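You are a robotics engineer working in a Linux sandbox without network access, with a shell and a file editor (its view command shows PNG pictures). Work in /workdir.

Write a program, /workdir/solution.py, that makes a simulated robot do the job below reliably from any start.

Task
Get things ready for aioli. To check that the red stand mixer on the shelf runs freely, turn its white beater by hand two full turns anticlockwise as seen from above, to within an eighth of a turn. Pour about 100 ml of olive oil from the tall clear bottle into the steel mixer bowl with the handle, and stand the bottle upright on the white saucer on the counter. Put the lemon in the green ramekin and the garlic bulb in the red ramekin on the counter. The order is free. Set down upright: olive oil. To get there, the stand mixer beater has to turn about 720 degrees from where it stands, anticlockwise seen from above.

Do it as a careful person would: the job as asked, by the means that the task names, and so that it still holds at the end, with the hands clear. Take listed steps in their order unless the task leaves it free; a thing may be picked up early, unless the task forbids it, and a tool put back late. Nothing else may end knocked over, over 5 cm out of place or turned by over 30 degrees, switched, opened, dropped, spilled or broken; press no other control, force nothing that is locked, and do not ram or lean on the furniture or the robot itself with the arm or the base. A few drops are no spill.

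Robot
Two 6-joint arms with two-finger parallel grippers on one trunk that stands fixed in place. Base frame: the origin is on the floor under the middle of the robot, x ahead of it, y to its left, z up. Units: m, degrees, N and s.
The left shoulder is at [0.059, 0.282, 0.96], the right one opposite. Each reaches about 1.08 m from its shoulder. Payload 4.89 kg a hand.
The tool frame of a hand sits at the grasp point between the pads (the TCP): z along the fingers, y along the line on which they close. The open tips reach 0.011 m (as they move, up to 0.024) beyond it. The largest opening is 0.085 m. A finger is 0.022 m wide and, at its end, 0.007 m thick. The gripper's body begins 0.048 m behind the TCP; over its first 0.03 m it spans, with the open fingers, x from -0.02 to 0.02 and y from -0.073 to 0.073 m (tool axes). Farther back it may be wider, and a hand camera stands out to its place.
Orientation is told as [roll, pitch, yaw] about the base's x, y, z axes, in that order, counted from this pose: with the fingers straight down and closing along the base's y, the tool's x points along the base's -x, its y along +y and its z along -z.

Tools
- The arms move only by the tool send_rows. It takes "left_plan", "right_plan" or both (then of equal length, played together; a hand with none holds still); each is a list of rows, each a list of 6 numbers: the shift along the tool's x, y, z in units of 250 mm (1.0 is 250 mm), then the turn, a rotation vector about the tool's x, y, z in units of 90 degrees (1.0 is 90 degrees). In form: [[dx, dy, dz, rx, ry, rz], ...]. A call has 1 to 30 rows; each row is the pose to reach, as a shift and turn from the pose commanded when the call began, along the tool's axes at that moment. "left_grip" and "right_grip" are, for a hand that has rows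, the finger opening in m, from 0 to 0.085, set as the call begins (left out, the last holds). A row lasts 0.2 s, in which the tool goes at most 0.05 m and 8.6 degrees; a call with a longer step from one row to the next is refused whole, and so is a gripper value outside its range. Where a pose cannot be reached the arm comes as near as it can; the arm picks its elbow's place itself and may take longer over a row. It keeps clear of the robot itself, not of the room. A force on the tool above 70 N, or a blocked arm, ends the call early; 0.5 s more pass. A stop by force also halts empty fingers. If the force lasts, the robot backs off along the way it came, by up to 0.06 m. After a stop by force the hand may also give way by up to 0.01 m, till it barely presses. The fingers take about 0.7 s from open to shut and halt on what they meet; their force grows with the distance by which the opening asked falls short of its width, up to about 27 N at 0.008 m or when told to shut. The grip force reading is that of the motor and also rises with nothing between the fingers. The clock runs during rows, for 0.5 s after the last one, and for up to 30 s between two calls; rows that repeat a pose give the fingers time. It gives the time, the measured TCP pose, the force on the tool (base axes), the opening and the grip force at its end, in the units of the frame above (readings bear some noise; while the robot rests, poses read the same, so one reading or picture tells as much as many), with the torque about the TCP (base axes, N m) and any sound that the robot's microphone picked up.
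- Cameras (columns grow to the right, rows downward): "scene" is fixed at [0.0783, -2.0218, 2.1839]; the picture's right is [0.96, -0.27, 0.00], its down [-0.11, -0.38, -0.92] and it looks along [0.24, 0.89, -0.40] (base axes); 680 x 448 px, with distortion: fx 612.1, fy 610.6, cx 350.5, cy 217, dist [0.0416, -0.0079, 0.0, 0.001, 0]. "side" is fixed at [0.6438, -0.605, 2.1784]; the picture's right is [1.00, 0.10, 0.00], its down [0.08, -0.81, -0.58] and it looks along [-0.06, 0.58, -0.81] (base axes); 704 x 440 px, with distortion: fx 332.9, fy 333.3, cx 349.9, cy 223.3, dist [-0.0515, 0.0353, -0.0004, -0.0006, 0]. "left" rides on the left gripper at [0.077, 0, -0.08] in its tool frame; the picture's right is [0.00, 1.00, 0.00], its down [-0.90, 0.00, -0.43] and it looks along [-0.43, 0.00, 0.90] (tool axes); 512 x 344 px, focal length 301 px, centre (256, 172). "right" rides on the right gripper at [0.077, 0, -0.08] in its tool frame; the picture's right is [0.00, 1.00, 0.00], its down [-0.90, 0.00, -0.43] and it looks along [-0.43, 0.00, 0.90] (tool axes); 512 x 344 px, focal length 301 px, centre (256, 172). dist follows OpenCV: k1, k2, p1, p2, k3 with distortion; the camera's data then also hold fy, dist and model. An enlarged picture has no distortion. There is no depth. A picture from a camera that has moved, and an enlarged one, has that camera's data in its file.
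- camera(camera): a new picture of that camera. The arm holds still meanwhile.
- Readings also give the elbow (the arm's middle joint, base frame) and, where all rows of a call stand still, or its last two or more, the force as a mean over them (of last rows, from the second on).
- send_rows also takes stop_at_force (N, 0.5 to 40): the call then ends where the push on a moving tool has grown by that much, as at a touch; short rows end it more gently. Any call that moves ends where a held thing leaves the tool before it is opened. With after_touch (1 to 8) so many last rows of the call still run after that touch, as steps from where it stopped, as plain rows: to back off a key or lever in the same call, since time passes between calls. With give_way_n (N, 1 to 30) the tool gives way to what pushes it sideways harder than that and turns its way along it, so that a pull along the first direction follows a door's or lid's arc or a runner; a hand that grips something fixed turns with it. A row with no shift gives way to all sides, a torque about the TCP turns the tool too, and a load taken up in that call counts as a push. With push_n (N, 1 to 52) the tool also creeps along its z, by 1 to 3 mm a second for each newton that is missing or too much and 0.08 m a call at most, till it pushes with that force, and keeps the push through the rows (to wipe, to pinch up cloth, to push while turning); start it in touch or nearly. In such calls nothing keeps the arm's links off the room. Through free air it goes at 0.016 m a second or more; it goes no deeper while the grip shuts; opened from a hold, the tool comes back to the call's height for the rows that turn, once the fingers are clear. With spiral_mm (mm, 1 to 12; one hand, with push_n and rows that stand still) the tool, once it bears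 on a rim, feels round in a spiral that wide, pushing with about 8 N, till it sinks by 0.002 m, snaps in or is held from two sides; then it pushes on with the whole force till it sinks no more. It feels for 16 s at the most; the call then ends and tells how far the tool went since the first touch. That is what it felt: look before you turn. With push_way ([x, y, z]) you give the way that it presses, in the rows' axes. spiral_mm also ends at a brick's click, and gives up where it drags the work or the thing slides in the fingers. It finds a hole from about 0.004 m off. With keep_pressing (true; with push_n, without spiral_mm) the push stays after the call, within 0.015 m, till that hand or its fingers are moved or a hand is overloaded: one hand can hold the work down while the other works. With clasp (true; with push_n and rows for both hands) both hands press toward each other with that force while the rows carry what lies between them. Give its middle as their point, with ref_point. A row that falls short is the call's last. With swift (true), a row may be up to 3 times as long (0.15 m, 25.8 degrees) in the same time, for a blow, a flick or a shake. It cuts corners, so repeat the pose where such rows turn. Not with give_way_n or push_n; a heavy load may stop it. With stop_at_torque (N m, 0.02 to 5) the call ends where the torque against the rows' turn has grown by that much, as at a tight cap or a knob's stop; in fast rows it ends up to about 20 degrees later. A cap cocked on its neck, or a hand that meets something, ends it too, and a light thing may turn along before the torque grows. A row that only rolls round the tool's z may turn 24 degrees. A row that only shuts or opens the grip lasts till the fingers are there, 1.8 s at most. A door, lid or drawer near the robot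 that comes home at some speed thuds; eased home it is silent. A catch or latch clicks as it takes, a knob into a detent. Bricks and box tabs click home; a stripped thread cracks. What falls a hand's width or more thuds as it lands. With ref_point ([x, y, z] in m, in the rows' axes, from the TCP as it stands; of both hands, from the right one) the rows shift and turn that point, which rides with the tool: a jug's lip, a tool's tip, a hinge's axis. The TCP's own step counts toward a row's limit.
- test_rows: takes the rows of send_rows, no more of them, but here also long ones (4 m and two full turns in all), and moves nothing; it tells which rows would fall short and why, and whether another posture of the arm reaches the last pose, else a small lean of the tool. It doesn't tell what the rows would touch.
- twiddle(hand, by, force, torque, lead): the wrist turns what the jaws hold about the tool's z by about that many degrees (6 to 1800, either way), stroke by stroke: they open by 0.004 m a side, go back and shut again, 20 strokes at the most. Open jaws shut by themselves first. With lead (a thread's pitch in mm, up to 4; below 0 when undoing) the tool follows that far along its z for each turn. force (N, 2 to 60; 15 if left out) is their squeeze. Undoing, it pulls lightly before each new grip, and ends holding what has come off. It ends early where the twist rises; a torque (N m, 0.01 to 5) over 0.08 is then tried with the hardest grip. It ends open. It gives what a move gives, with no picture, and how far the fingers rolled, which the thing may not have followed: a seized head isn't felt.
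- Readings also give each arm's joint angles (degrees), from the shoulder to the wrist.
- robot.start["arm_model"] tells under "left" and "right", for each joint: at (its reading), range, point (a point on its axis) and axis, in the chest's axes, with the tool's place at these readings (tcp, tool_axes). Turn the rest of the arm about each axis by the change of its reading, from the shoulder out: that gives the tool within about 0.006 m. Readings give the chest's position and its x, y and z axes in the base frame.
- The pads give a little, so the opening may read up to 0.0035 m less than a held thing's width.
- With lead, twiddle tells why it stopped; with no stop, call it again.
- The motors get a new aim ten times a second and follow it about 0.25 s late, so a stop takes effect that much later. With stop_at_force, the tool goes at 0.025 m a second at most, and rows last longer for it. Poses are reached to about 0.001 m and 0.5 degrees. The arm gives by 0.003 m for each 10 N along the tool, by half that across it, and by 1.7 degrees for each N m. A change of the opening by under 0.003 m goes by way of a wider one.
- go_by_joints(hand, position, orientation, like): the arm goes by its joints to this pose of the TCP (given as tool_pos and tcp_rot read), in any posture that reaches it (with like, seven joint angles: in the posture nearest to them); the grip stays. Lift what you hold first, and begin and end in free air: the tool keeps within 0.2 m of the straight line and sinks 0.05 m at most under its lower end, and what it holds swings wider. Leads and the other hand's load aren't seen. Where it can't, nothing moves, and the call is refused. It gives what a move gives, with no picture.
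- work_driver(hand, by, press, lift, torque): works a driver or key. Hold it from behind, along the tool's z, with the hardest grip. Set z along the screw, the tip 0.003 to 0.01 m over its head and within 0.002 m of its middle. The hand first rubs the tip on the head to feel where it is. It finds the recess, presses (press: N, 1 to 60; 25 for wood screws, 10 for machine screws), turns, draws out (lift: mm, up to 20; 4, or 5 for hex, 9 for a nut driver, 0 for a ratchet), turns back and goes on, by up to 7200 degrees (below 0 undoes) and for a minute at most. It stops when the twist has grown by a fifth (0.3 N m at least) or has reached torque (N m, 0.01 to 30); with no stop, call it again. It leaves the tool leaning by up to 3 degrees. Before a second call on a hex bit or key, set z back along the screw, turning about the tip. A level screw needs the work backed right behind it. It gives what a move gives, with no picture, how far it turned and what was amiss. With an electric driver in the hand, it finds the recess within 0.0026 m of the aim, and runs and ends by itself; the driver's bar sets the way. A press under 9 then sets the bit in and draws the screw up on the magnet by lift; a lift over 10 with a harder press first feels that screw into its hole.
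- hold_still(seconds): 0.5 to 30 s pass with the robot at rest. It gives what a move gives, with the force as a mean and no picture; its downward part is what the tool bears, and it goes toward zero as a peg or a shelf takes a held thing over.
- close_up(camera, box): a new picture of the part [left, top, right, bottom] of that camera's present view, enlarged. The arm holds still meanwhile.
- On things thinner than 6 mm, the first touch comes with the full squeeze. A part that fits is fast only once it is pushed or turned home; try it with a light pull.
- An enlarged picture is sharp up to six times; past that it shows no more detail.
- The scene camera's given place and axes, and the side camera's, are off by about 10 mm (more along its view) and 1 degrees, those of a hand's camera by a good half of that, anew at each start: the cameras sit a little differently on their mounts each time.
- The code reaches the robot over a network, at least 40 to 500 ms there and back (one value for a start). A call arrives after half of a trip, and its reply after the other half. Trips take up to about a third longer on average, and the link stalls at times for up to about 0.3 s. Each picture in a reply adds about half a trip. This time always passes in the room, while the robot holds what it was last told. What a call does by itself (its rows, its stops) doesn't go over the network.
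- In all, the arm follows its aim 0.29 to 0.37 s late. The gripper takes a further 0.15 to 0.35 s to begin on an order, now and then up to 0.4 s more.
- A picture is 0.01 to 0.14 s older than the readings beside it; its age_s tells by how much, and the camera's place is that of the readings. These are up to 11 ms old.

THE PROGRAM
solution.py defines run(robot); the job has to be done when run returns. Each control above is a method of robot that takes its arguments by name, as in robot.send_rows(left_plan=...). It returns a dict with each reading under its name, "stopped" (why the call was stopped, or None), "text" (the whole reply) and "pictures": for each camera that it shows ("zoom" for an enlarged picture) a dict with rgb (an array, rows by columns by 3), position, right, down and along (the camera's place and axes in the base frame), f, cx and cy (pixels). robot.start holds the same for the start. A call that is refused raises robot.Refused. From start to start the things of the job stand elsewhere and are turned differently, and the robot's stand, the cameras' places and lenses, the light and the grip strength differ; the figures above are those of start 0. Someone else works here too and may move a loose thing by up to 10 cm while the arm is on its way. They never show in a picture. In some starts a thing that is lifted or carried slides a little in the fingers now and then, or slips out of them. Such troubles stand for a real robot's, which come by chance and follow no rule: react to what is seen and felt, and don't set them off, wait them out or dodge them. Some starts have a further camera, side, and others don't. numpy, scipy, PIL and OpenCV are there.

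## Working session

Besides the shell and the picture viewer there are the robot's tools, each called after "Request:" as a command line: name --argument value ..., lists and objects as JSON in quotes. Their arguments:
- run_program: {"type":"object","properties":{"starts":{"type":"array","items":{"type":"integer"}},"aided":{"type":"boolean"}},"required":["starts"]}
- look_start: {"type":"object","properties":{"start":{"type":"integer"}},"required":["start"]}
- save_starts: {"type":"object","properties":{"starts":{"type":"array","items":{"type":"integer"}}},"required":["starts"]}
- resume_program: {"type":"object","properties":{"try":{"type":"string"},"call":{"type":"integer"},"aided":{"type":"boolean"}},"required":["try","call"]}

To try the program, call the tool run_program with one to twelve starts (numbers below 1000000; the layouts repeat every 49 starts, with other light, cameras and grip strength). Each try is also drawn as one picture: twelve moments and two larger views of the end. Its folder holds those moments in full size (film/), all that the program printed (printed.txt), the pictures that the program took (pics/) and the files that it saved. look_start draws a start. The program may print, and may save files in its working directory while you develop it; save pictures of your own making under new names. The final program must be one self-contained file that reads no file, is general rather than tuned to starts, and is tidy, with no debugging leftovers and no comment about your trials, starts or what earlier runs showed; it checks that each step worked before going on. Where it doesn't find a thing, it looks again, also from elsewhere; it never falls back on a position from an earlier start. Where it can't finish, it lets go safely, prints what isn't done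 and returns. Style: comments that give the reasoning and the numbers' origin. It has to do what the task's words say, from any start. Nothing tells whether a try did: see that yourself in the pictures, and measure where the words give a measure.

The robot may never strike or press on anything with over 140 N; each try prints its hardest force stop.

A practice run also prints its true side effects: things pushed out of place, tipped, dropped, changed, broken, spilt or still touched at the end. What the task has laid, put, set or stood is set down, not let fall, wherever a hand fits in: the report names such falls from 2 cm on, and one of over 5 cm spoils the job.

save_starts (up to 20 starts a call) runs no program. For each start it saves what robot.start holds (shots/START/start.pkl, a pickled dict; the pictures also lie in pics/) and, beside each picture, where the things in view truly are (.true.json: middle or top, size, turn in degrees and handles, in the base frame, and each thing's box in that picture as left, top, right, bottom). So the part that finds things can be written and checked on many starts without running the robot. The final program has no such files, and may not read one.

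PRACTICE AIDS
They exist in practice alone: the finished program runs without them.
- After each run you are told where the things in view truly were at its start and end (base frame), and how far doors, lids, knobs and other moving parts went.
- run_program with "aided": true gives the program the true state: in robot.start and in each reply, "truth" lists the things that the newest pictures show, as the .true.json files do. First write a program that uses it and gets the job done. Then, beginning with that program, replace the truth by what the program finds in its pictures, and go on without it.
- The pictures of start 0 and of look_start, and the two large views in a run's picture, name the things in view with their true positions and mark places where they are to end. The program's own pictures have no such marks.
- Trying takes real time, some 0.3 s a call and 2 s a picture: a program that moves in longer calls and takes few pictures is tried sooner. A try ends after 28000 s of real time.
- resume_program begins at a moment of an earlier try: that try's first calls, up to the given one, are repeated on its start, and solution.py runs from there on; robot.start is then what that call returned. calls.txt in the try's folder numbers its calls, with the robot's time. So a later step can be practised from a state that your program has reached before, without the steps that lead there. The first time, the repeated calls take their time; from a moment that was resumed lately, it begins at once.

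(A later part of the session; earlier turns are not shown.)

```bash
cd /workdir; cat > tab.py <<'E'
import json,pickle,glob
for s in range(40):
    d=pickle.load(open(f'shots/{s}/start.pkl','rb'))
    t=json.load(open(f'shots/{s}/pics/000_scene.true.json'))['things']
    print('---',s,list(d['pictures']),d['left_tool_pos'],d['right_tool_pos'],d['chest position'],d['pictures']['scene']['position'], d['pictures']['left']['rgb'].shape,d['pictures']['left']['f'])
    for x in t:
        print('   ',x['name'][:14].ljust(14),x['centre'],x.get('size',''),x.get('yaw',''),x.get('handles',''),x.get('pivot',''),x.get('now',''))
E
python3 tab.py | head -330
```

```text
--- 0 ['scene', 'right', 'left', 'side'] [0.5128, 0.2819, 1.2295] [0.5128, -0.282, 1.2299] [0.0001, -0.0, 0.9599] [ 0.0783 -2.0218  2.1839] (344, 512, 3) 300.9
    stand mixer be [0.85, 0.27, 1.526]    [0.85, 0.27, 1.583] 0.0
    olive oil bott [0.467, 0.194, 1.022] [0.069, 0.069, 0.305] 75.0   
    mixer bowl     [0.591, 0.41, 0.945] [0.237, 0.2, 0.15] 31.0 [[0.686, 0.468, 0.97]]  
    saucer         [0.558, -0.117, 0.882] [0.176, 0.176, 0.025] -84.0   
    lemon          [0.485, -0.353, 0.898] [0.084, 0.058, 0.057] -48.0   
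    ramekin        [0.729, -0.055, 0.896] [0.092, 0.092, 0.052] 2.0   
    garlic bulb    [0.469, 0.067, 0.896] [0.056, 0.056, 0.051] -69.0   
    ramekin        [1.044, -0.024, 0.896] [0.092, 0.092, 0.052] -167.0   
    drinking water [0.76, 0.135, 1.039]   [[0.705, 0.135, 1.012]] [0.804, 0.135, 0.96] 0.0
    mixer plug     [0.831, 0.476, 1.416] [0.036, 0.04, 0.043] 90.0   
--- 1 ['scene', 'right', 'left', 'side'] [0.5127, 0.2821, 1.2295] [0.5126, -0.2821, 1.2296] [-0.0, -0.0001, 0.96] [-0.1184 -1.1873  1.5919] (344, 512, 3) 300.9
    stand mixer be [0.85, 0.27, 1.526]    [0.85, 0.27, 1.583] 0.0
    olive oil bott [0.492, 0.323, 1.022] [0.069, 0.069, 0.305] 129.0   
    mixer bowl     [0.689, 0.439, 0.945] [0.237, 0.2, 0.15] 81.0 [[0.706, 0.549, 0.97]]  
    saucer         [0.54, -0.096, 0.882] [0.176, 0.176, 0.025] 82.0   
    lemon          [0.47, -0.428, 0.898] [0.084, 0.058, 0.057] 119.0   
    ramekin        [0.73, -0.121, 0.896] [0.092, 0.092, 0.052] -45.0   
    garlic bulb    [0.53, 0.081, 0.896] [0.056, 0.056, 0.051] -23.0   
    ramekin        [0.93, -0.049, 0.896] [0.092, 0.092, 0.052] 69.0   
    drinking water [0.76, 0.135, 1.039]   [[0.705, 0.135, 1.012]] [0.804, 0.135, 0.96] 0.0
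    mixer plug     [0.831, 0.476, 1.416] [0.036, 0.04, 0.043] 90.0   
--- 2 ['scene', 'right', 'left', 'side'] [0.5128, 0.2821, 1.2296] [0.5129, -0.2823, 1.2296] [0.0001, 0.0001, 0.9601] [ 0.0779 -1.9905  2.2215] (344, 512, 3) 300.9
    stand mixer be [0.8, 0.32, 1.526]    [0.8, 0.32, 1.583] 0.0
    olive oil bott [0.46, 0.27, 1.022] [0.069, 0.069, 0.305] -90.0   
    mixer bowl     [0.524, 0.476, 0.945] [0.237, 0.2, 0.15] -54.0 [[0.59, 0.386, 0.97]]  
    saucer         [0.547, -0.003, 0.882] [0.176, 0.176, 0.025] -179.0   
    lemon          [0.496, -0.347, 0.898] [0.084, 0.058, 0.057] 119.0   
    ramekin        [0.86, 0.141, 0.896] [0.092, 0.092, 0.052] -137.0   
    garlic bulb    [0.449, 0.179, 0.896] [0.056, 0.056, 0.051] 48.0   
    ramekin        [0.938, -0.019, 0.896] [0.092, 0.092, 0.052] -75.0   
    drinking water [0.71, 0.185, 1.039]   [[0.655, 0.185, 1.012]] [0.754, 0.185, 0.96] 0.0
    drinking water [0.754, 0.125, 0.939]   [[0.754, 0.12, 1.005]] [0.754, 0.139, 0.92] 0.0
    mixer plug     [0.781, 0.526, 1.416] [0.036, 0.04, 0.043] 90.0   
    dinner plate   [0.89, -0.2, 1.409] [0.25, 0.25, 0.028] -90.0   
    paper towel ro [0.85, 0.437, 1.019] [0.106, 0.101, 0.275] -90.0   
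    dinner plate   [0.89, -0.201, 1.423] [0.25, 0.25, 0.028] -90.0   
    dinner plate   [0.89, -0.199, 1.438] [0.25, 0.25, 0.028] -90.0   
    dinner plate   [0.89, -0.2, 1.452] [0.25, 0.25, 0.028] -90.0   
--- 3 ['scene', 'right', 'left', 'side'] [0.5126, 0.2821, 1.2294] [0.5127, -0.2822, 1.2296] [0.0002, 0.0, 0.96] [-0.1507 -1.5339  1.6311] (344, 512, 3) 300.9
    stand mixer be [0.85, 0.32, 1.526]    [0.85, 0.32, 1.583] 0.0
    olive oil bott [0.505, 0.259, 1.022] [0.069, 0.069, 0.305] 118.0   
    mixer bowl     [0.574, 0.438, 0.945] [0.237, 0.2, 0.15] -4.0 [[0.686, 0.431, 0.97]]  
    saucer         [0.54, -0.019, 0.882] [0.176, 0.176, 0.025] -78.0   
    lemon          [0.526, -0.349, 0.898] [0.084, 0.058, 0.057] 109.0   
    ramekin        [0.924, 0.11, 0.896] [0.092, 0.092, 0.052] -42.0   
    garlic bulb    [0.543, 0.137, 0.896] [0.056, 0.056, 0.051] 144.0   
    ramekin        [0.967, -0.04, 0.896] [0.092, 0.092, 0.052] 75.0   
    drinking water [0.76, 0.185, 1.039]   [[0.705, 0.185, 1.012]] [0.804, 0.185, 0.96] 0.0
    drinking water [0.804, 0.125, 0.939]   [[0.804, 0.12, 1.005]] [0.804, 0.139, 0.92] 0.0
    mixer plug     [0.831, 0.526, 1.416] [0.036, 0.04, 0.043] 90.0   
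--- 4 ['scene', 'right', 'left', 'side'] [0.5127, 0.2821, 1.2296] [0.5127, -0.2822, 1.2297] [-0.0001, 0.0, 0.96] [ 0.1413 -1.2553  1.6598] (344, 512, 3) 300.9
    stand mixer be [0.8, 0.27, 1.526]    [0.8, 0.27, 1.583] 0.0
    olive oil bott [0.433, 0.192, 1.022] [0.069, 0.069, 0.305] 171.0   
    mixer bowl     [0.607, 0.431, 0.945] [0.237, 0.2, 0.15] 141.0 [[0.52, 0.501, 0.97]]  
    saucer         [0.457, -0.091, 0.882] [0.176, 0.176, 0.025] -97.0   
    lemon          [0.448, -0.379, 0.898] [0.084, 0.058, 0.057] -85.0   
    ramekin        [0.888, 0.011, 0.896] [0.092, 0.092, 0.052] 14.0   
    garlic bulb    [0.438, 0.095, 0.896] [0.056, 0.056, 0.051] 176.0   
    ramekin        [0.993, -0.179, 0.896] [0.092, 0.092, 0.052] 172.0   
    drinking water [0.71, 0.135, 1.039]   [[0.655, 0.135, 1.012]] [0.754, 0.135, 0.96] 0.0
    mixer plug     [0.781, 0.476, 1.416] [0.036, 0.04, 0.043] 90.0   
    paper towel ro [0.85, 0.387, 1.019] [0.106, 0.101, 0.275] -90.0   
    dinner plate   [0.89, -0.25, 1.409] [0.25, 0.25, 0.028] -90.0   
    dinner plate   [0.89, -0.251, 1.423] [0.25, 0.25, 0.028] -90.0   
    drinking water [0.754, 0.075, 0.939]   [[0.754, 0.07, 1.005]] [0.754, 0.089, 0.92] 0.0
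    dinner plate   [0.89, -0.249, 1.438] [0.25, 0.25, 0.028] -90.0   
    dinner plate   [0.89, -0.25, 1.452] [0.25, 0.25, 0.028] -90.0   
--- 5 ['scene', 'right', 'left', 'side'] [0.513, 0.282, 1.2295] [0.5128, -0.2821, 1.2295] [-0.0, -0.0002, 0.96] [ 0.3186 -1.5439  1.9478] (344, 512, 3) 300.9
    stand mixer be [0.8, 0.27, 1.526]    [0.8, 0.27, 1.583] 0.0
    olive oil bott [0.483, 0.252, 1.022] [0.069, 0.069, 0.305] 1.0   
    mixer bowl     [0.58, 0.43, 0.945] [0.237, 0.2, 0.15] -7.0 [[0.691, 0.415, 0.97]]  
    saucer         [0.486, -0.056, 0.882] [0.176, 0.176, 0.025] -164.0   
    lemon          [0.433, -0.25, 0.898] [0.084, 0.058, 0.057] -159.0   
    ramekin        [0.757, -0.144, 0.896] [0.092, 0.092, 0.052] -175.0   
    garlic bulb    [0.426, 0.126, 0.896] [0.056, 0.056, 0.051] 91.0   
    ramekin        [0.888, -0.011, 0.896] [0.092, 0.092, 0.052] -23.0   
    drinking water [0.71, 0.135, 1.039]   [[0.655, 0.135, 1.012]] [0.754, 0.135, 0.96] 0.0
    mixer plug     [0.781, 0.476, 1.416] [0.036, 0.04, 0.043] 90.0   
    paper towel ro [0.85, 0.387, 1.019] [0.106, 0.101, 0.275] -90.0   
    dinner plate   [0.89, -0.25, 1.409] [0.25, 0.25, 0.028] -90.0   
    dinner plate   [0.89, -0.251, 1.423] [0.25, 0.25, 0.028] -90.0   
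    drinking water [0.754, 0.075, 0.939]   [[0.754, 0.07, 1.005]] [0.754, 0.089, 0.92] 0.0
    dinner plate   [0.89, -0.249, 1.438] [0.25, 0.25, 0.028] -90.0   
    dinner plate   [0.89, -0.25, 1.452] [0.25, 0.25, 0.028] -90.0   
--- 6 ['scene', 'right', 'left', 'side'] [0.5129, 0.2821, 1.2298] [0.5129, -0.2822, 1.2297] [-0.0001, 0.0, 0.9601] [ 0.1057 -1.0029  1.5791] (344, 512, 3) 300.9
    stand mixer be [0.8, 0.27, 1.526]    [0.8, 0.27, 1.583] 0.0
    olive oil bott [0.445, 0.233, 1.022] [0.069, 0.069, 0.305] 16.0   
    mixer bowl     [0.595, 0.441, 0.945] [0.237, 0.2, 0.15] 112.0 [[0.554, 0.545, 0.97]]  
    saucer         [0.478, -0.093, 0.882] [0.176, 0.176, 0.025] 134.0   
    lemon          [0.486, -0.516, 0.898] [0.084, 0.058, 0.057] 15.0   
    ramekin        [0.661, -0.14, 0.896] [0.092, 0.092, 0.052] 1.0   
    garlic bulb    [0.495, 0.139, 0.896] [0.056, 0.056, 0.051] -58.0   
    ramekin        [0.816, -0.125, 0.896] [0.092, 0.092, 0.052] -160.0   
    drinking water [0.71, 0.135, 1.039]   [[0.655, 0.135, 1.012]] [0.754, 0.135, 0.96] 0.0
    mixer plug     [0.781, 0.476, 1.416] [0.036, 0.04, 0.043] 90.0   
    paper towel ro [0.85, 0.387, 1.019] [0.106, 0.101, 0.275] -90.0   
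    dinner plate   [0.89, -0.25, 1.409] [0.25, 0.25, 0.028] -90.0   
    dinner plate   [0.89, -0.251, 1.423] [0.25, 0.25, 0.028] -90.0   
    drinking water [0.754, 0.075, 0.939]   [[0.754, 0.07, 1.005]] [0.754, 0.089, 0.92] 0.0
    dinner plate   [0.89, -0.249, 1.438] [0.25, 0.25, 0.028] -90.0   
    dinner plate   [0.89, -0.25, 1.452] [0.25, 0.25, 0.028] -90.0   
--- 7 ['scene', 'right', 'left', 'side'] [0.5128, 0.2819, 1.2295] [0.5129, -0.2823, 1.2296] [0.0, 0.0001, 0.9602] [-0.8575 -2.1895  2.3267] (344, 512, 3) 300.9
    stand mixer be [0.85, 0.27, 1.526]    [0.85, 0.27, 1.583] 0.0
    olive oil bott [0.547, 0.193, 1.022] [0.069, 0.069, 0.305] -158.0   
    mixer bowl     [0.683, 0.404, 0.945] [0.237, 0.2, 0.15] -99.0 [[0.665, 0.294, 0.97]]  
    saucer         [0.57, -0.116, 0.882] [0.176, 0.176, 0.025] -179.0   
    lemon          [0.501, -0.311, 0.898] [0.084, 0.058, 0.057] 9.0   
    ramekin        [0.802, -0.075, 0.896] [0.092, 0.092, 0.052] 101.0   
    garlic bulb    [0.547, 0.089, 0.896] [0.056, 0.056, 0.051] 154.0   
    ramekin        [0.941, -0.057, 0.896] [0.092, 0.092, 0.052] -29.0   
    drinking water [0.76, 0.135, 1.039]   [[0.705, 0.135, 1.012]] [0.804, 0.135, 0.96] 0.0
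    mixer plug     [0.831, 0.476, 1.416] [0.036, 0.04, 0.043] 90.0   
--- 8 ['scene', 'right', 'left', 'side'] [0.5127, 0.2818, 1.2295] [0.5129, -0.2821, 1.2296] [-0.0, 0.0001, 0.9598] [-0.0691 -1.5271  1.6508] (344, 512, 3) 300.9
    stand mixer be [0.8, 0.27, 1.526]    [0.8, 0.27, 1.583] 0.0
    olive oil bott [0.472, 0.184, 1.022] [0.069, 0.069, 0.305] 45.0   
    mixer bowl     [0.522, 0.431, 0.945] [0.237, 0.2, 0.15] 56.0 [[0.584, 0.524, 0.97]]  
    saucer         [0.51, -0.08, 0.882] [0.176, 0.176, 0.025] -90.0   
    lemon          [0.493, -0.291, 0.898] [0.084, 0.058, 0.057] -73.0   
    ramekin        [0.724, -0.125, 0.896] [0.092, 0.092, 0.052] 30.0   
    garlic bulb    [0.467, 0.068, 0.896] [0.056, 0.056, 0.051] 47.0   
    ramekin        [0.876, 0.138, 0.896] [0.092, 0.092, 0.052] -62.0   
    drinking water [0.71, 0.135, 1.039]   [[0.655, 0.135, 1.012]] [0.754, 0.135, 0.96] 0.0
    mixer plug     [0.781, 0.476, 1.416] [0.036, 0.04, 0.043] 90.0   
    paper towel ro [0.85, 0.387, 1.019] [0.106, 0.101, 0.275] -90.0   
    dinner plate   [0.89, -0.25, 1.409] [0.25, 0.25, 0.028] -90.0   
    dinner plate   [0.89, -0.251, 1.423] [0.25, 0.25, 0.028] -90.0   
    drinking water [0.754, 0.075, 0.939]   [[0.754, 0.07, 1.005]] [0.754, 0.089, 0.92] 0.0
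    dinner plate   [0.89, -0.249, 1.438] [0.25, 0.25, 0.028] -90.0   
    dinner plate   [0.89, -0.25, 1.452] [0.25, 0.25, 0.028] -90.0   
--- 9 ['scene', 'right', 'left', 'side'] [0.5128, 0.282, 1.2294] [0.5126, -0.2819, 1.2297] [-0.0001, 0.0, 0.9601] [-0.5395  0.7452  1.7329] (344, 512, 3) 300.9
    stand mixer be [0.65, 0.62, 1.526]    [0.65, 0.62, 1.583] 0.0
    olive oil bott [0.346, 0.585, 1.022] [0.069, 0.069, 0.305] 177.0   
    mixer bowl     [0.434, 0.781, 0.945] [0.237, 0.2, 0.15] -149.0 [[0.338, 0.723, 0.97]]  
    saucer         [0.308, 0.278, 0.882] [0.176, 0.176, 0.025] 81.0   
    lemon          [0.336, -0.129, 0.898] [0.084, 0.058, 0.057] 24.0   
    ramekin        [0.523, 0.288, 0.896] [0.092, 0.092, 0.052] -30.0   
    garlic bulb    [0.37, 0.484, 0.896] [0.056, 0.056, 0.051] -82.0   
    ramekin        [0.67, 0.403, 0.896] [0.092, 0.092, 0.052] -65.0   
    drinking water [0.56, 0.485, 1.039]   [[0.505, 0.485, 1.012]] [0.604, 0.485, 0.96] 0.0
    mixer tap spou [0.774, -0.17, 1.14]   [[0.662, -0.17, 1.103]] [0.852, -0.17, 0.96] 0.0
    salad plate    [0.74, -0.175, 1.409] [0.236, 0.236, 0.028] -90.0   
    salad plate    [0.74, -0.176, 1.423] [0.236, 0.236, 0.028] -90.0   
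    salad plate    [0.74, -0.174, 1.438] [0.236, 0.236, 0.028] -90.0   
    soup plate     [0.74, -0.44, 1.41] [0.22, 0.22, 0.03] -90.0   
    salad plate    [0.74, -0.175, 1.452] [0.236, 0.236, 0.028] -90.0   
    drinking water [0.604, 0.425, 0.939]   [[0.604, 0.42, 1.005]] [0.604, 0.439, 0.92] 0.0
--- 10 ['scene', 'right', 'left', 'side'] [0.513, 0.282, 1.2297] [0.513, -0.282, 1.2296] [-0.0001, -0.0002, 0.9601] [ 0.2297 -1.2017  1.7658] (344, 512, 3) 300.9
    stand mixer be [0.8, 0.27, 1.526]    [0.8, 0.27, 1.583] 0.0
    olive oil bott [0.496, 0.14, 1.022] [0.069, 0.069, 0.305] 84.0   
    mixer bowl     [0.52, 0.409, 0.945] [0.237, 0.2, 0.15] 99.0 [[0.503, 0.519, 0.97]]  
    saucer         [0.579, -0.101, 0.882] [0.176, 0.176, 0.025] 11.0   
    lemon          [0.436, -0.312, 0.898] [0.084, 0.058, 0.057] -177.0   
    ramekin        [0.782, -0.045, 0.896] [0.092, 0.092, 0.052] 13.0   
    garlic bulb    [0.519, 0.059, 0.896] [0.056, 0.056, 0.051] 89.0   
    ramekin        [0.875, 0.135, 0.896] [0.092, 0.092, 0.052] -69.0   
    drinking water [0.71, 0.135, 1.039]   [[0.655, 0.135, 1.012]] [0.754, 0.135, 0.96] 0.0
    mixer plug     [0.781, 0.476, 1.416] [0.036, 0.04, 0.043] 90.0   
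    paper towel ro [0.85, 0.387, 1.019] [0.106, 0.101, 0.275] -90.0   
    dinner plate   [0.89, -0.25, 1.409] [0.25, 0.25, 0.028] -90.0   
    dinner plate   [0.89, -0.251, 1.423] [0.25, 0.25, 0.028] -90.0   
    drinking water [0.754, 0.075, 0.939]   [[0.754, 0.07, 1.005]] [0.754, 0.089, 0.92] 0.0
    dinner plate   [0.89, -0.249, 1.438] [0.25, 0.25, 0.028] -90.0   
    dinner plate   [0.89, -0.25, 1.452] [0.25, 0.25, 0.028] -90.0   
--- 11 ['scene', 'right', 'left', 'side'] [0.5128, 0.2819, 1.2293] [0.5126, -0.2822, 1.2298] [-0.0001, 0.0, 0.9601] [-0.1837 -1.9409  2.1799] (344, 512, 3) 300.9
    stand mixer be [0.85, 0.32, 1.526]    [0.85, 0.32, 1.583] 0.0
    olive oil bott [0.47, 0.219, 1.022] [0.069, 0.069, 0.305] -133.0   
    mixer bowl     [0.518, 0.464, 0.945] [0.237, 0.2, 0.15] -97.0 [[0.505, 0.353, 0.97]]  
    saucer         [0.521, 0.017, 0.882] [0.176, 0.176, 0.025] -89.0   
    lemon          [0.489, -0.365, 0.898] [0.084, 0.058, 0.057] 2.0   
    ramekin        [0.92, 0.109, 0.896] [0.092, 0.092, 0.052] -129.0   
    garlic bulb    [0.56, 0.172, 0.896] [0.056, 0.056, 0.051] 179.0   
    ramekin        [0.729, -0.05, 0.896] [0.092, 0.092, 0.052] -153.0   
    drinking water [0.76, 0.185, 1.039]   [[0.705, 0.185, 1.012]] [0.804, 0.185, 0.96] 0.0
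    drinking water [0.804, 0.125, 0.939]   [[0.804, 0.12, 1.005]] [0.804, 0.139, 0.92] 0.0
    mixer plug     [0.831, 0.526, 1.416] [0.036, 0.04, 0.043] 90.0   
--- 12 ['scene', 'right', 'left', 'side'] [0.5128, 0.2819, 1.2295] [0.5126, -0.2822, 1.2298] [-0.0001, -0.0001, 0.9601] [ 0.4416 -1.3436  1.7439] (344, 512, 3) 300.9
    stand mixer be [0.85, 0.27, 1.526]    [0.85, 0.27, 1.583] 0.0
    olive oil bott [0.51, 0.22, 1.022] [0.069, 0.069, 0.305] -90.0   
    mixer bowl     [0.639, 0.413, 0.945] [0.237, 0.2, 0.15] 90.0 [[0.639, 0.525, 0.97]]  
    saucer         [0.538, -0.079, 0.882] [0.176, 0.176, 0.025] -96.0   
    lemon          [0.51, -0.432, 0.898] [0.084, 0.058, 0.057] -141.0   
    ramekin        [0.722, -0.044, 0.896] [0.092, 0.092, 0.052] 88.0   
    garlic bulb    [0.525, 0.138, 0.896] [0.056, 0.056, 0.051] 72.0   
    ramekin        [0.918, 0.139, 0.896] [0.092, 0.092, 0.052] 34.0   
    drinking water [0.76, 0.135, 1.039]   [[0.705, 0.135, 1.012]] [0.804, 0.135, 0.96] 0.0
    mixer plug     [0.831, 0.476, 1.416] [0.036, 0.04, 0.043] 90.0   
--- 13 ['scene', 'right', 'left', 'side'] [0.5128, 0.2821, 1.2297] [0.5126, -0.2821, 1.2295] [-0.0, -0.0, 0.9599] [-6.0000e-04 -1.1215e+00  1.7093e+00] (344, 512, 3) 300.9
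    stand mixer be [0.8, 0.27, 1.526]    [0.8, 0.27, 1.583] 0.0
    olive oil bott [0.46, 0.22, 1.022] [0.069, 0.069, 0.305] -90.0   
    mixer bowl     [0.584, 0.424, 0.945] [0.237, 0.2, 0.15] 123.0 [[0.523, 0.518, 0.97]]  
    saucer         [0.488, -0.064, 0.882] [0.176, 0.176, 0.025] 83.0   
    lemon          [0.473, -0.291, 0.898] [0.084, 0.058, 0.057] -100.0   
    ramekin        [0.708, -0.027, 0.896] [0.092, 0.092, 0.052] 66.0   
    garlic bulb    [0.508, 0.116, 0.896] [0.056, 0.056, 0.051] -118.0   
    ramekin        [0.977, -0.126, 0.896] [0.092, 0.092, 0.052] 157.0   
    drinking water [0.71, 0.135, 1.039]   [[0.655, 0.135, 1.012]] [0.754, 0.135, 0.96] 0.0
    mixer plug     [0.781, 0.476, 1.416] [0.036, 0.04, 0.043] 90.0   
    paper towel ro [0.85, 0.387, 1.019] [0.106, 0.101, 0.275] -90.0   
    dinner plate   [0.89, -0.25, 1.409] [0.25, 0.25, 0.028] -90.0   
    dinner plate   [0.89, -0.251, 1.423] [0.25, 0.25, 0.028] -90.0   
    drinking water [0.754, 0.075, 0.939]   [[0.754, 0.07, 1.005]] [0.754, 0.089, 0.92] 0.0
    dinner plate   [0.89, -0.249, 1.438] [0.25, 0.25, 0.028] -90.0   
    dinner plate   [0.89, -0.25, 1.452] [0.25, 0.25, 0.028] -90.0   
--- 14 ['scene', 'right', 'left', 'side'] [0.5126, 0.282, 1.2293] [0.5128, -0.2822, 1.2296] [-0.0002, -0.0, 0.96] [ 0.0866 -1.6542  1.6985] (344, 512, 3) 300.9
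    stand mixer be [0.8, 0.27, 1.526]    [0.8, 0.27, 1.583] 0.0
    olive oil bott [0.461, 0.186, 1.022] [0.069, 0.069, 0.305] -161.0   
    mixer bowl     [0.562, 0.446, 0.945] [0.237, 0.2, 0.15] 141.0 [[0.475, 0.516, 0.97]]  
    saucer         [0.51, -0.08, 0.882] [0.176, 0.176, 0.025] -90.0   
    lemon          [0.486, -0.39, 0.898] [0.084, 0.058, 0.057] 72.0   
    ramekin        [0.678, -0.021, 0.896] [0.092, 0.092, 0.052] 14.0   
    garlic bulb    [0.509, 0.073, 0.896] [0.056, 0.056, 0.051] 138.0   
    ramekin        [0.962, -0.037, 0.896] [0.092, 0.092, 0.052] -151.0   
    drinking water [0.71, 0.135, 1.039]   [[0.655, 0.135, 1.012]] [0.754, 0.135, 0.96] 0.0
    mixer plug     [0.781, 0.476, 1.416] [0.036, 0.04, 0.043] 90.0   
    paper towel ro [0.85, 0.387, 1.019] [0.106, 0.101, 0.275] -90.0   
    dinner plate   [0.89, -0.25, 1.409] [0.25, 0.25, 0.028] -90.0   
    dinner plate   [0.89, -0.251, 1.423] [0.25, 0.25, 0.028] -90.0   
    drinking water [0.754, 0.075, 0.939]   [[0.754, 0.07, 1.005]] [0.754, 0.089, 0.92] 0.0
    dinner plate   [0.89, -0.249, 1.438] [0.25, 0.25, 0.028] -90.0   
    dinner plate   [0.89, -0.25, 1.452] [0.25, 0.25, 0.028] -90.0   
--- 15 ['scene', 'right', 'left', 'side'] [0.5129, 0.2822, 1.2295] [0.5128, -0.2822, 1.2297] [-0.0, 0.0001, 0.96] [ 0.4209 -1.0221  1.5662] (344, 512, 3) 300.9
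    stand mixer be [0.8, 0.27, 1.526]    [0.8, 0.27, 1.583] 0.0
    olive oil bott [0.487, 0.207, 1.022] [0.069, 0.069, 0.305] -65.0   
    mixer bowl     [0.5, 0.429, 0.945] [0.237, 0.2, 0.15] -37.0 [[0.589, 0.362, 0.97]]  
    saucer         [0.479, -0.124, 0.882] [0.176, 0.176, 0.025] -2.0   
    lemon          [0.46, -0.429, 0.898] [0.084, 0.058, 0.057] 14.0   
    ramekin        [0.821, -0.076, 0.896] [0.092, 0.092, 0.052] 121.0   
    garlic bulb    [0.496, 0.045, 0.896] [0.056, 0.056, 0.051] -86.0   
    ramekin        [0.944, 0.068, 0.896] [0.092, 0.092, 0.052] 128.0   
    drinking water [0.71, 0.135, 1.039]   [[0.655, 0.135, 1.012]] [0.754, 0.135, 0.96] 0.0
    mixer plug     [0.781, 0.476, 1.416] [0.036, 0.04, 0.043] 90.0   
    paper towel ro [0.85, 0.387, 1.019] [0.106, 0.101, 0.275] -90.0   
    dinner plate   [0.89, -0.25, 1.409] [0.25, 0.25, 0.028] -90.0   
    dinner plate   [0.89, -0.251, 1.423] [0.25, 0.25, 0.028] -90.0   
    drinking water [0.754, 0.075, 0.939]   [[0.754, 0.07, 1.005]] [0.754, 0.089, 0.92] 0.0
    dinner plate   [0.89, -0.249, 1.438] [0.25, 0.25, 0.028] -90.0   
    dinner plate   [0.89, -0.25, 1.452] [0.25, 0.25, 0.028] -90.0   
--- 16 ['scene', 'right', 'left', 'side'] [0.5128, 0.2819, 1.2296] [0.5128, -0.2823, 1.2297] [-0.0001, 0.0001, 0.9599] [ 0.1969 -1.5043  1.9442] (344, 512, 3) 300.9
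    stand mixer be [0.8, 0.27, 1.526]    [0.8, 0.27, 1.583] 0.0
    olive oil bott [0.474, 0.177, 1.022] [0.069, 0.069, 0.305] 90.0   
    mixer bowl     [0.553, 0.422, 0.945] [0.237, 0.2, 0.15] 163.0 [[0.447, 0.455, 0.97]]  
    saucer         [0.51, -0.08, 0.882] [0.176, 0.176, 0.025] -90.0   
    lemon          [0.418, -0.228, 0.898] [0.084, 0.058, 0.057] -10.0   
    ramekin        [0.697, -0.024, 0.896] [0.092, 0.092, 0.052] -171.0   
    garlic bulb    [0.484, 0.056, 0.896] [0.056, 0.056, 0.051] 166.0   
    ramekin        [0.87, 0.083, 0.896] [0.092, 0.092, 0.052] -91.0   
    drinking water [0.71, 0.135, 1.039]   [[0.655, 0.135, 1.012]] [0.754, 0.135, 0.96] 0.0
    mixer plug     [0.781, 0.476, 1.416] [0.036, 0.04, 0.043] 90.0   
    paper towel ro [0.85, 0.387, 1.019] [0.106, 0.101, 0.275] -90.0   
    dinner plate   [0.89, -0.25, 1.409] [0.25, 0.25, 0.028] -90.0   
    dinner plate   [0.89, -0.251, 1.423] [0.25, 0.25, 0.028] -90.0   
    drinking water [0.754, 0.075, 0.939]   [[0.754, 0.07, 1.005]] [0.754, 0.089, 0.92] 0.0
    dinner plate   [0.89, -0.249, 1.438] [0.25, 0.25, 0.028] -90.0   
    dinner plate   [0.89, -0.25, 1.452] [0.25, 0.25, 0.028] -90.0   
--- 17 ['scene', 'right', 'left', 'side'] [0.5127, 0.282, 1.2296] [0.5127, -0.2821, 1.2297] [-0.0, -0.0, 0.9601] [ 0.4141 -0.902   1.5659] (344, 512, 3) 300.9
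    stand mixer be [0.8, 0.32, 1.526]    [0.8, 0.32, 1.583] 0.0
    olive oil bott [0.426, 0.34, 1.022] [0.069, 0.069, 0.305] 149.0   
    mixer bowl     [0.643, 0.472, 0.945] [0.237, 0.2, 0.15] 95.0 [[0.634, 0.584, 0.97]]  
    saucer         [0.527, -0.045, 0.882] [0.176, 0.176, 0.025] 178.0   
    lemon          [0.469, -0.296, 0.898] [0.084, 0.058, 0.057] -157.0   
    ramekin        [0.707, -0.05, 0.896] [0.092, 0.092, 0.052] -31.0   
    garlic bulb    [0.523, 0.183, 0.896] [0.056, 0.056, 0.051] -149.0   
    ramekin        [0.898, 0.024, 0.896] [0.092, 0.092, 0.052] -58.0   
    drinking water [0.71, 0.185, 1.039]   [[0.655, 0.185, 1.012]] [0.754, 0.185, 0.96] 0.0
    drinking water [0.754, 0.125, 0.939]   [[0.754, 0.12, 1.005]] [0.754, 0.139, 0.92] 0.0
    mixer plug     [0.781, 0.526, 1.416] [0.036, 0.04, 0.043] 90.0   
    dinner plate   [0.89, -0.2, 1.409] [0.25, 0.25, 0.028] -90.0   
    paper towel ro [0.85, 0.437, 1.019] [0.106, 0.101, 0.275] -90.0   
    dinner plate   [0.89, -0.201, 1.423] [0.25, 0.25, 0.028] -90.0   
    dinner plate   [0.89, -0.199, 1.438] [0.25, 0.25, 0.028] -90.0   
    dinner plate   [0.89, -0.2, 1.452] [0.25, 0.25, 0.028] -90.0   
--- 18 ['scene', 'right', 'left', 'side'] [0.5128, 0.2818, 1.2295] [0.5129, -0.2821, 1.2297] [0.0001, -0.0002, 0.96] [ 0.4449 -0.8924  1.5382] (344, 512, 3) 300.9
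    stand mixer be [0.75, 0.42, 1.526]    [0.75, 0.42, 1.583] 0.0
    olive oil bott [0.392, 0.343, 1.022] [0.069, 0.069, 0.305] 25.0   
    mixer bowl     [0.528, 0.582, 0.945] [0.237, 0.2, 0.15] 58.0 [[0.587, 0.676, 0.97]]  
    saucer         [0.442, 0.089, 0.882] [0.176, 0.176, 0.025] -3.0   
    lemon          [0.407, -0.271, 0.898] [0.084, 0.058, 0.057] -96.0   
    ramekin        [0.615, 0.045, 0.896] [0.092, 0.092, 0.052] -144.0   
    garlic bulb    [0.467, 0.232, 0.896] [0.056, 0.056, 0.051] 146.0   
    ramekin        [0.953, 0.168, 0.896] [0.092, 0.092, 0.052] -9.0   
    drinking water [0.66, 0.285, 1.039]   [[0.605, 0.285, 1.012]] [0.704, 0.285, 0.96] 0.0
    drinking water [0.704, 0.225, 0.939]   [[0.704, 0.22, 1.005]] [0.704, 0.239, 0.92] 0.0
    mixer tap spou [0.874, -0.37, 1.14]   [[0.762, -0.37, 1.103]] [0.952, -0.37, 0.96] 0.0
    salad plate    [0.84, -0.375, 1.409] [0.236, 0.236, 0.028] -90.0   
    salad plate    [0.84, -0.376, 1.423] [0.236, 0.236, 0.028] -90.0   
    salad plate    [0.84, -0.374, 1.438] [0.236, 0.236, 0.028] -90.0   
    salad plate    [0.84, -0.375, 1.452] [0.236, 0.236, 0.028] -90.0   
    salad plate    [0.84, -0.376, 1.466] [0.236, 0.236, 0.028] -90.0   
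--- 19 ['scene', 'right', 'left', 'side'] [0.5126, 0.282, 1.2295] [0.5129, -0.282, 1.2297] [0.0002, 0.0001, 0.9603] [ 0.3649 -0.9402  1.4882] (344, 512, 3) 300.9
    stand mixer be [0.8, 0.27, 1.526]    [0.8, 0.27, 1.583] 0.0
    olive oil bott [0.46, 0.22, 1.022] [0.069, 0.069, 0.305] -90.0   
    mixer bowl     [0.555, 0.44, 0.945] [0.237, 0.2, 0.15] 93.0 [[0.55, 0.551, 0.97]]  
    saucer         [0.525, -0.085, 0.882] [0.176, 0.176, 0.025] 101.0   
    lemon          [0.436, -0.322, 0.898] [0.084, 0.058, 0.057] 16.0   
    ramekin        [0.69, -0.08, 0.896] [0.092, 0.092, 0.052] -90.0   
    garlic bulb    [0.514, 0.094, 0.896] [0.056, 0.056, 0.051] 109.0   
    ramekin        [0.856, 0.145, 0.896] [0.092, 0.092, 0.052] -85.0   
    drinking water [0.71, 0.135, 1.039]   [[0.655, 0.135, 1.012]] [0.754, 0.135, 0.96] 0.0
    mixer plug     [0.781, 0.476, 1.416] [0.036, 0.04, 0.043] 90.0   
    paper towel ro [0.85, 0.387, 1.019] [0.106, 0.101, 0.275] -90.0   
    dinner plate   [0.89, -0.25, 1.409] [0.25, 0.25, 0.028] -90.0   
    dinner plate   [0.89, -0.251, 1.423] [0.25, 0.25, 0.028] -90.0   
    drinking water [0.754, 0.075, 0.939]   [[0.754, 0.07, 1.005]] [0.754, 0.089, 0.92] 0.0
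    dinner plate   [0.89, -0.249, 1.438] [0.25, 0.25, 0.028] -90.0   
    dinner plate   [0.89, -0.25, 1.452] [0.25, 0.25, 0.028] -90.0   
--- 20 ['scene', 'right', 'left', 'side'] [0.5127, 0.2819, 1.2297] [0.513, -0.2822, 1.2295] [0.0001, -0.0001, 0.9599] [ 0.2027 -0.9189  1.5401] (344, 512, 3) 300.9
    stand mixer be [0.75, 0.27, 1.526]    [0.75, 0.27, 1.583] 0.0
    olive oil bott [0.41, 0.22, 1.022] [0.069, 0.069, 0.305] -90.0   
    mixer bowl     [0.482, 0.395, 0.945] [0.237, 0.2, 0.15] 88.0 [[0.486, 0.507, 0.97]]  
    saucer         [0.509, -0.1, 0.882] [0.176, 0.176, 0.025] 76.0   
    lemon          [0.372, -0.323, 0.898] [0.084, 0.058, 0.057] 137.0   
    ramekin        [0.726, -0.146, 0.896] [0.092, 0.092, 0.052] 178.0   
    garlic bulb    [0.398, 0.11, 0.896] [0.056, 0.056, 0.051] 163.0   
    ramekin        [0.965, -0.091, 0.896] [0.092, 0.092, 0.052] 147.0   
    drinking water [0.66, 0.135, 1.039]   [[0.605, 0.135, 1.012]] [0.704, 0.135, 0.96] 0.0
    mixer plug     [0.731, 0.476, 1.416] [0.036, 0.04, 0.043] 90.0   
    paper towel ro [0.8, 0.387, 1.019] [0.106, 0.101, 0.275] -90.0   
    dinner plate   [0.84, -0.25, 1.409] [0.25, 0.25, 0.028] -90.0   
    dinner plate   [0.84, -0.251, 1.423] [0.25, 0.25, 0.028] -90.0   
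    dinner plate   [0.84, -0.249, 1.438] [0.25, 0.25, 0.028] -90.0   
    dinner plate   [0.84, -0.25, 1.452] [0.25, 0.25, 0.028] -90.0   
    dinner plate   [0.84, -0.251, 1.466] [0.25, 0.25, 0.028] -90.0   
--- 21 ['scene', 'right', 'left', 'side'] [0.5129, 0.2821, 1.2295] [0.5127, -0.2821, 1.2298] [0.0001, -0.0, 0.9601] [ 0.2456 -1.6873  1.6723] (344, 512, 3) 300.9
    stand mixer be [0.85, 0.32, 1.526]    [0.85, 0.32, 1.583] 0.0
    olive oil bott [0.499, 0.323, 1.022] [0.069, 0.069, 0.305] -173.0   
    mixer bowl     [0.685, 0.477, 0.945] [0.237, 0.2, 0.15] 76.0 [[0.712, 0.585, 0.97]]  
    saucer         [0.505, -0.005, 0.882] [0.176, 0.176, 0.025] -174.0   
    lemon          [0.526, -0.386, 0.898] [0.084, 0.058, 0.057] 3.0   
    ramekin        [0.713, -0.017, 0.896] [0.092, 0.092, 0.052] 178.0   Traceback (most recent call last):
  File "/workdir/tab.py", line 7, in <module>
    print('   ',x['name'][:14].ljust(14),x['centre'],x.get('size',''),x.get('yaw',''),x.get('handles',''),x.get('pivot',''),x.get('now',''))
    ~~~~~^^^^^^^^^^^^^^^^^^^^^^^^^^^^^^^^^^^^^^^^^^^^^^^^^^^^^^^^^^^^^^^^^^^^^^^^^^^^^^^^^^^^^^^^^^^^^^^^^^^^^^^^^^^^^^^^^^^^^^^^^^^^^^^^^^^
BrokenPipeError: [Errno 32] Broken pipe
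```

```bash
cd /workdir; cat > tab.py <<'E'
import json,pickle,glob,numpy as np
rows={}
for s in range(40):
    d=pickle.load(open(f'shots/{s}/start.pkl','rb'))
    t=json.load(open(f'shots/{s}/pics/000_scene.true.json'))['things']
    b=np.array(t[0]['centre'][:2]); o=b-[0.8,0.27]
    g={}
    for x in t:
        n=x['name']
        if n=='ramekin': n='ram2' if 'ram1' in g else 'ram1'
        if n in('olive oil bottle','mixer bowl','saucer','lemon','ram1','ram2','garlic bulb'):
            g[n]=np.array(x['centre'][:2])-o; rows.setdefault(n,[]).append(g[n])
    if s>=20 or s in (9,18): print(s,b,'side' in d['pictures'],' '.join(f'{k[:4]}({v[0]:.2f},{v[1]:.2f})' for k,v in g.items()))
for k,v in rows.items(): print(k,np.min(v,0).round(3),np.max(v,0).round(3),len(v))
E
python3 tab.py
cat > mont.py <<'E'
import sys,cv2,numpy as np
def mont(files,out,cols=2,scale=1.0):
    ims=[cv2.imread(f) if isinstance(f,str) else f for f in files]
    ims=[cv2.resize(i,None,fx=scale,fy=scale,interpolation=cv2.INTER_AREA if scale<1 else cv2.INTER_CUBIC) for i in ims]
    h=max(i.shape[0] for i in ims);w=max(i.shape[1] for i in ims)
    R=(len(ims)+cols-1)//cols
    M=np.zeros((R*h,cols*w,3),np.uint8)
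    for k,i in enumerate(ims): M[k//cols*h:k//cols*h+i.shape[0],k%cols*w:k%cols*w+i.shape[1]]=i
    cv2.imwrite(out,M)
if __name__=='__main__':
    mont(sys.argv[4:],sys.argv[1],int(sys.argv[2]),float(sys.argv[3]))
E
python3 mont.py /tmp/a.png 2 1 shots/{9,1,15,7}/pics/000_scene.png
```

```text
9 [0.65 0.62] True oliv(0.50,0.23) mixe(0.58,0.43) sauc(0.46,-0.07) lemo(0.49,-0.48) ram1(0.67,-0.06) garl(0.52,0.13) ram2(0.82,0.05)
18 [0.75 0.42] True oliv(0.44,0.19) mixe(0.58,0.43) sauc(0.49,-0.06) lemo(0.46,-0.42) ram1(0.67,-0.10) garl(0.52,0.08) ram2(1.00,0.02)
20 [0.75 0.27] True oliv(0.46,0.22) mixe(0.53,0.40) sauc(0.56,-0.10) lemo(0.42,-0.32) ram1(0.78,-0.15) garl(0.45,0.11) ram2(1.02,-0.09)
21 [0.85 0.32] True oliv(0.45,0.27) mixe(0.64,0.43) sauc(0.46,-0.05) lemo(0.48,-0.44) ram1(0.66,-0.07) garl(0.42,0.13) ram2(0.93,-0.05)
22 [0.75 0.32] True oliv(0.51,0.23) mixe(0.60,0.40) sauc(0.67,-0.06) lemo(0.46,-0.41) ram1(0.85,0.00) garl(0.52,0.08) ram2(1.01,-0.02)
23 [0.75 0.27] True oliv(0.42,0.22) mixe(0.46,0.41) sauc(0.51,-0.08) lemo(0.42,-0.36) ram1(0.82,-0.08) garl(0.50,0.07) ram2(0.99,-0.11)
24 [0.85 0.32] True oliv(0.46,0.22) mixe(0.56,0.41) sauc(0.59,-0.09) lemo(0.42,-0.09) ram1(0.75,-0.15) garl(0.42,0.11) ram2(0.95,0.02)
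25 [0.85 0.27] True oliv(0.45,0.19) mixe(0.53,0.41) sauc(0.47,-0.04) lemo(0.44,-0.32) ram1(0.68,-0.14) garl(0.46,0.09) ram2(0.87,-0.09)
26 [0.75 0.27] True oliv(0.45,0.20) mixe(0.51,0.38) sauc(0.52,-0.11) lemo(0.49,-0.47) ram1(0.72,-0.09) garl(0.48,0.06) ram2(0.89,0.00)
27 [0.75 0.27] True oliv(0.50,0.20) mixe(0.48,0.41) sauc(0.47,-0.07) lemo(0.45,-0.33) ram1(0.81,-0.14) garl(0.48,0.08) ram2(0.99,0.11)
28 [0.8  0.27] True oliv(0.51,0.18) mixe(0.51,0.43) sauc(0.51,-0.08) lemo(0.46,-0.36) ram1(0.67,-0.14) garl(0.52,0.06) ram2(0.99,0.05)
29 [0.85 0.32] True oliv(0.42,0.26) mixe(0.63,0.43) sauc(0.48,-0.05) lemo(0.50,-0.34) ram1(0.84,0.00) garl(0.42,0.15) ram2(0.85,0.13)
30 [0.75 0.27] True oliv(0.49,0.28) mixe(0.59,0.43) sauc(0.47,-0.11) lemo(0.44,-0.35) ram1(0.70,-0.06) garl(0.41,0.07) ram2(0.92,0.12)
31 [0.8  0.27] True oliv(0.45,0.19) mixe(0.51,0.45) sauc(0.56,-0.11) lemo(0.42,-0.40) ram1(0.76,-0.11) garl(0.44,0.08) ram2(0.93,-0.12)
32 [0.8  0.27] True oliv(0.49,0.18) mixe(0.59,0.42) sauc(0.47,-0.09) lemo(0.45,-0.33) ram1(0.88,-0.14) garl(0.44,0.27) ram2(0.85,0.05)
33 [0.8  0.27] True oliv(0.45,0.20) mixe(0.55,0.39) sauc(0.49,-0.08) lemo(0.48,-0.32) ram1(0.70,-0.05) garl(0.52,0.10) ram2(1.00,-0.09)
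34 [0.85 0.32] True oliv(0.45,0.22) mixe(0.58,0.42) sauc(0.45,-0.06) lemo(0.49,-0.30) ram1(0.68,-0.06) garl(0.42,0.12) ram2(0.98,-0.15)
35 [ 0.67 -1.  ] True oliv(0.75,0.61) mixe(0.93,0.49) sauc(0.45,0.62) lemo(0.17,0.65) ram1(0.63,0.21) garl(0.66,0.60) ram2(0.34,0.08)
36 [0.75 0.27] True oliv(0.47,0.18) mixe(0.54,0.39) sauc(0.54,-0.10) lemo(0.49,-0.46) ram1(0.77,-0.12) garl(0.51,0.08) ram2(0.92,-0.10)
37 [0.8  0.27] True oliv(0.46,0.19) mixe(0.62,0.42) sauc(0.49,-0.06) lemo(0.42,-0.36) ram1(0.67,-0.03) garl(0.46,0.09) ram2(0.99,-0.16)
38 [0.75 0.32] True oliv(0.44,0.19) mixe(0.48,0.40) sauc(0.56,-0.10) lemo(0.45,-0.49) ram1(0.82,0.02) garl(0.44,0.09) ram2(0.86,-0.14)
39 [0.8  0.32] True oliv(0.51,0.09) mixe(0.62,0.42) sauc(0.51,-0.08) lemo(0.42,-0.23) ram1(0.68,-0.03) garl(0.41,0.08) ram2(0.94,0.03)
olive oil bottle [0.417 0.092] [0.75 0.61] 40
mixer bowl [0.464 0.382] [0.928 0.487] 40
saucer [ 0.446 -0.124] [0.67  0.619] 40
lemon [ 0.167 -0.516] [0.501 0.647] 40
ram1 [ 0.626 -0.151] [0.888 0.214] 40
garlic bulb [0.407 0.045] [0.663 0.601] 40
ram2 [ 0.339 -0.179] [1.015 0.145] 40
```

View /tmp/a.png

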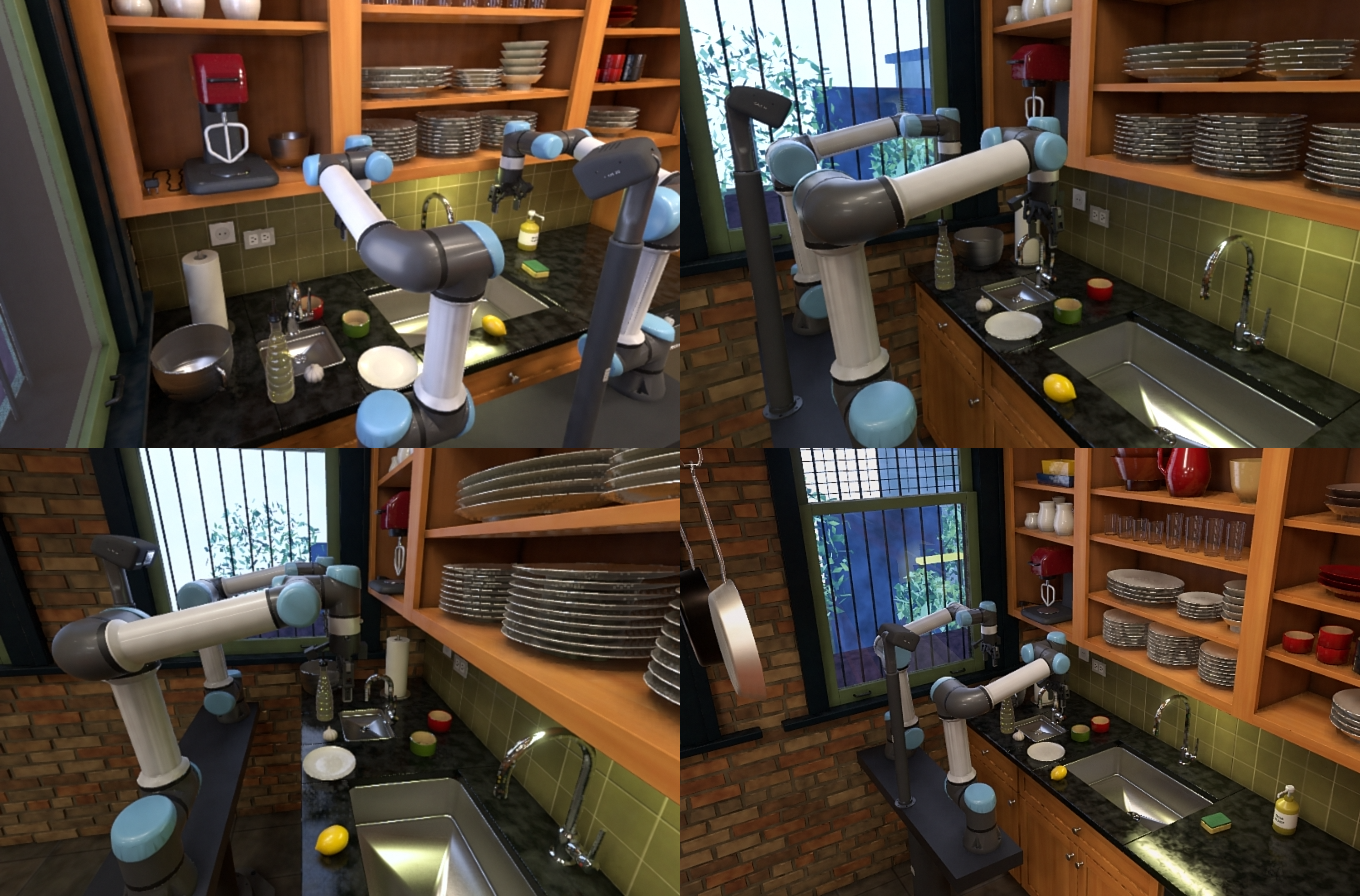

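```bash
cd /workdir; python3 mont.py /tmp/a.png 2 1 shots/35/pics/000_{scene,side,left,right}.png; python3 -c "
import json,pickle
d=pickle.load(open('shots/35/start.pkl','rb'));print(d['text'])
for x in json.load(open('shots/35/pics/000_scene.true.json'))['things']: print(x['name'],x['centre'],x.get('yaw'),x.get('pivot'),x.get('handles'))
"
```

```text
clock: 0.0
left_tool_pos: [0.5126, 0.2818, 1.2293]
left_tcp_rot: [0.0, 0.0, 0.0]
left_wrist_force: [0.2, -0.5, -0.6]
left_ft_torque: [-0.01, 0.02, -0.02]
left_gripper_width: 0.0854
left_finger_force: 0.0
left_joint angles: [0.5, -3.8, 0.0, 80.9, 77.1, 90.0, 0.5]
left_elbow: [0.0313, 0.4142, 1.3843]
right_tool_pos: [0.5128, -0.2819, 1.2295]
right_tcp_rot: [0.0, 0.0, 0.0]
right_wrist_force: [-0.2, -0.5, -0.1]
right_ft_torque: [0.0, -0.02, -0.03]
right_gripper_width: 0.0851
right_finger_force: 0.0
right_joint angles: [0.5, -3.8, 0.0, 80.9, 77.1, 90.0, 0.5]
right_elbow: [0.0316, -0.4146, 1.3808]
chest position: [-0.0, -0.0, 0.9601]
chest axes: [[1.0, 0.0, 0.0], [0.0, 1.0, 0.0], [0.0, 0.0, 1.0]]
stand mixer beater [0.67, -1.0, 1.526] None [0.67, -1.0, 1.583] None
olive oil bottle [0.62, -0.66, 1.022] -180.0 None None
mixer bowl [0.798, -0.783, 0.945] 107.0 None [[0.766, -0.676, 0.97]]
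saucer [0.316, -0.651, 0.882] -88.0 None None
lemon [0.037, -0.623, 0.898] 150.0 None None
ramekin [0.496, -1.056, 0.896] -144.0 None None
garlic bulb [0.533, -0.669, 0.896] -72.0 None None
ramekin [0.209, -1.193, 0.896] -59.0 None None
```

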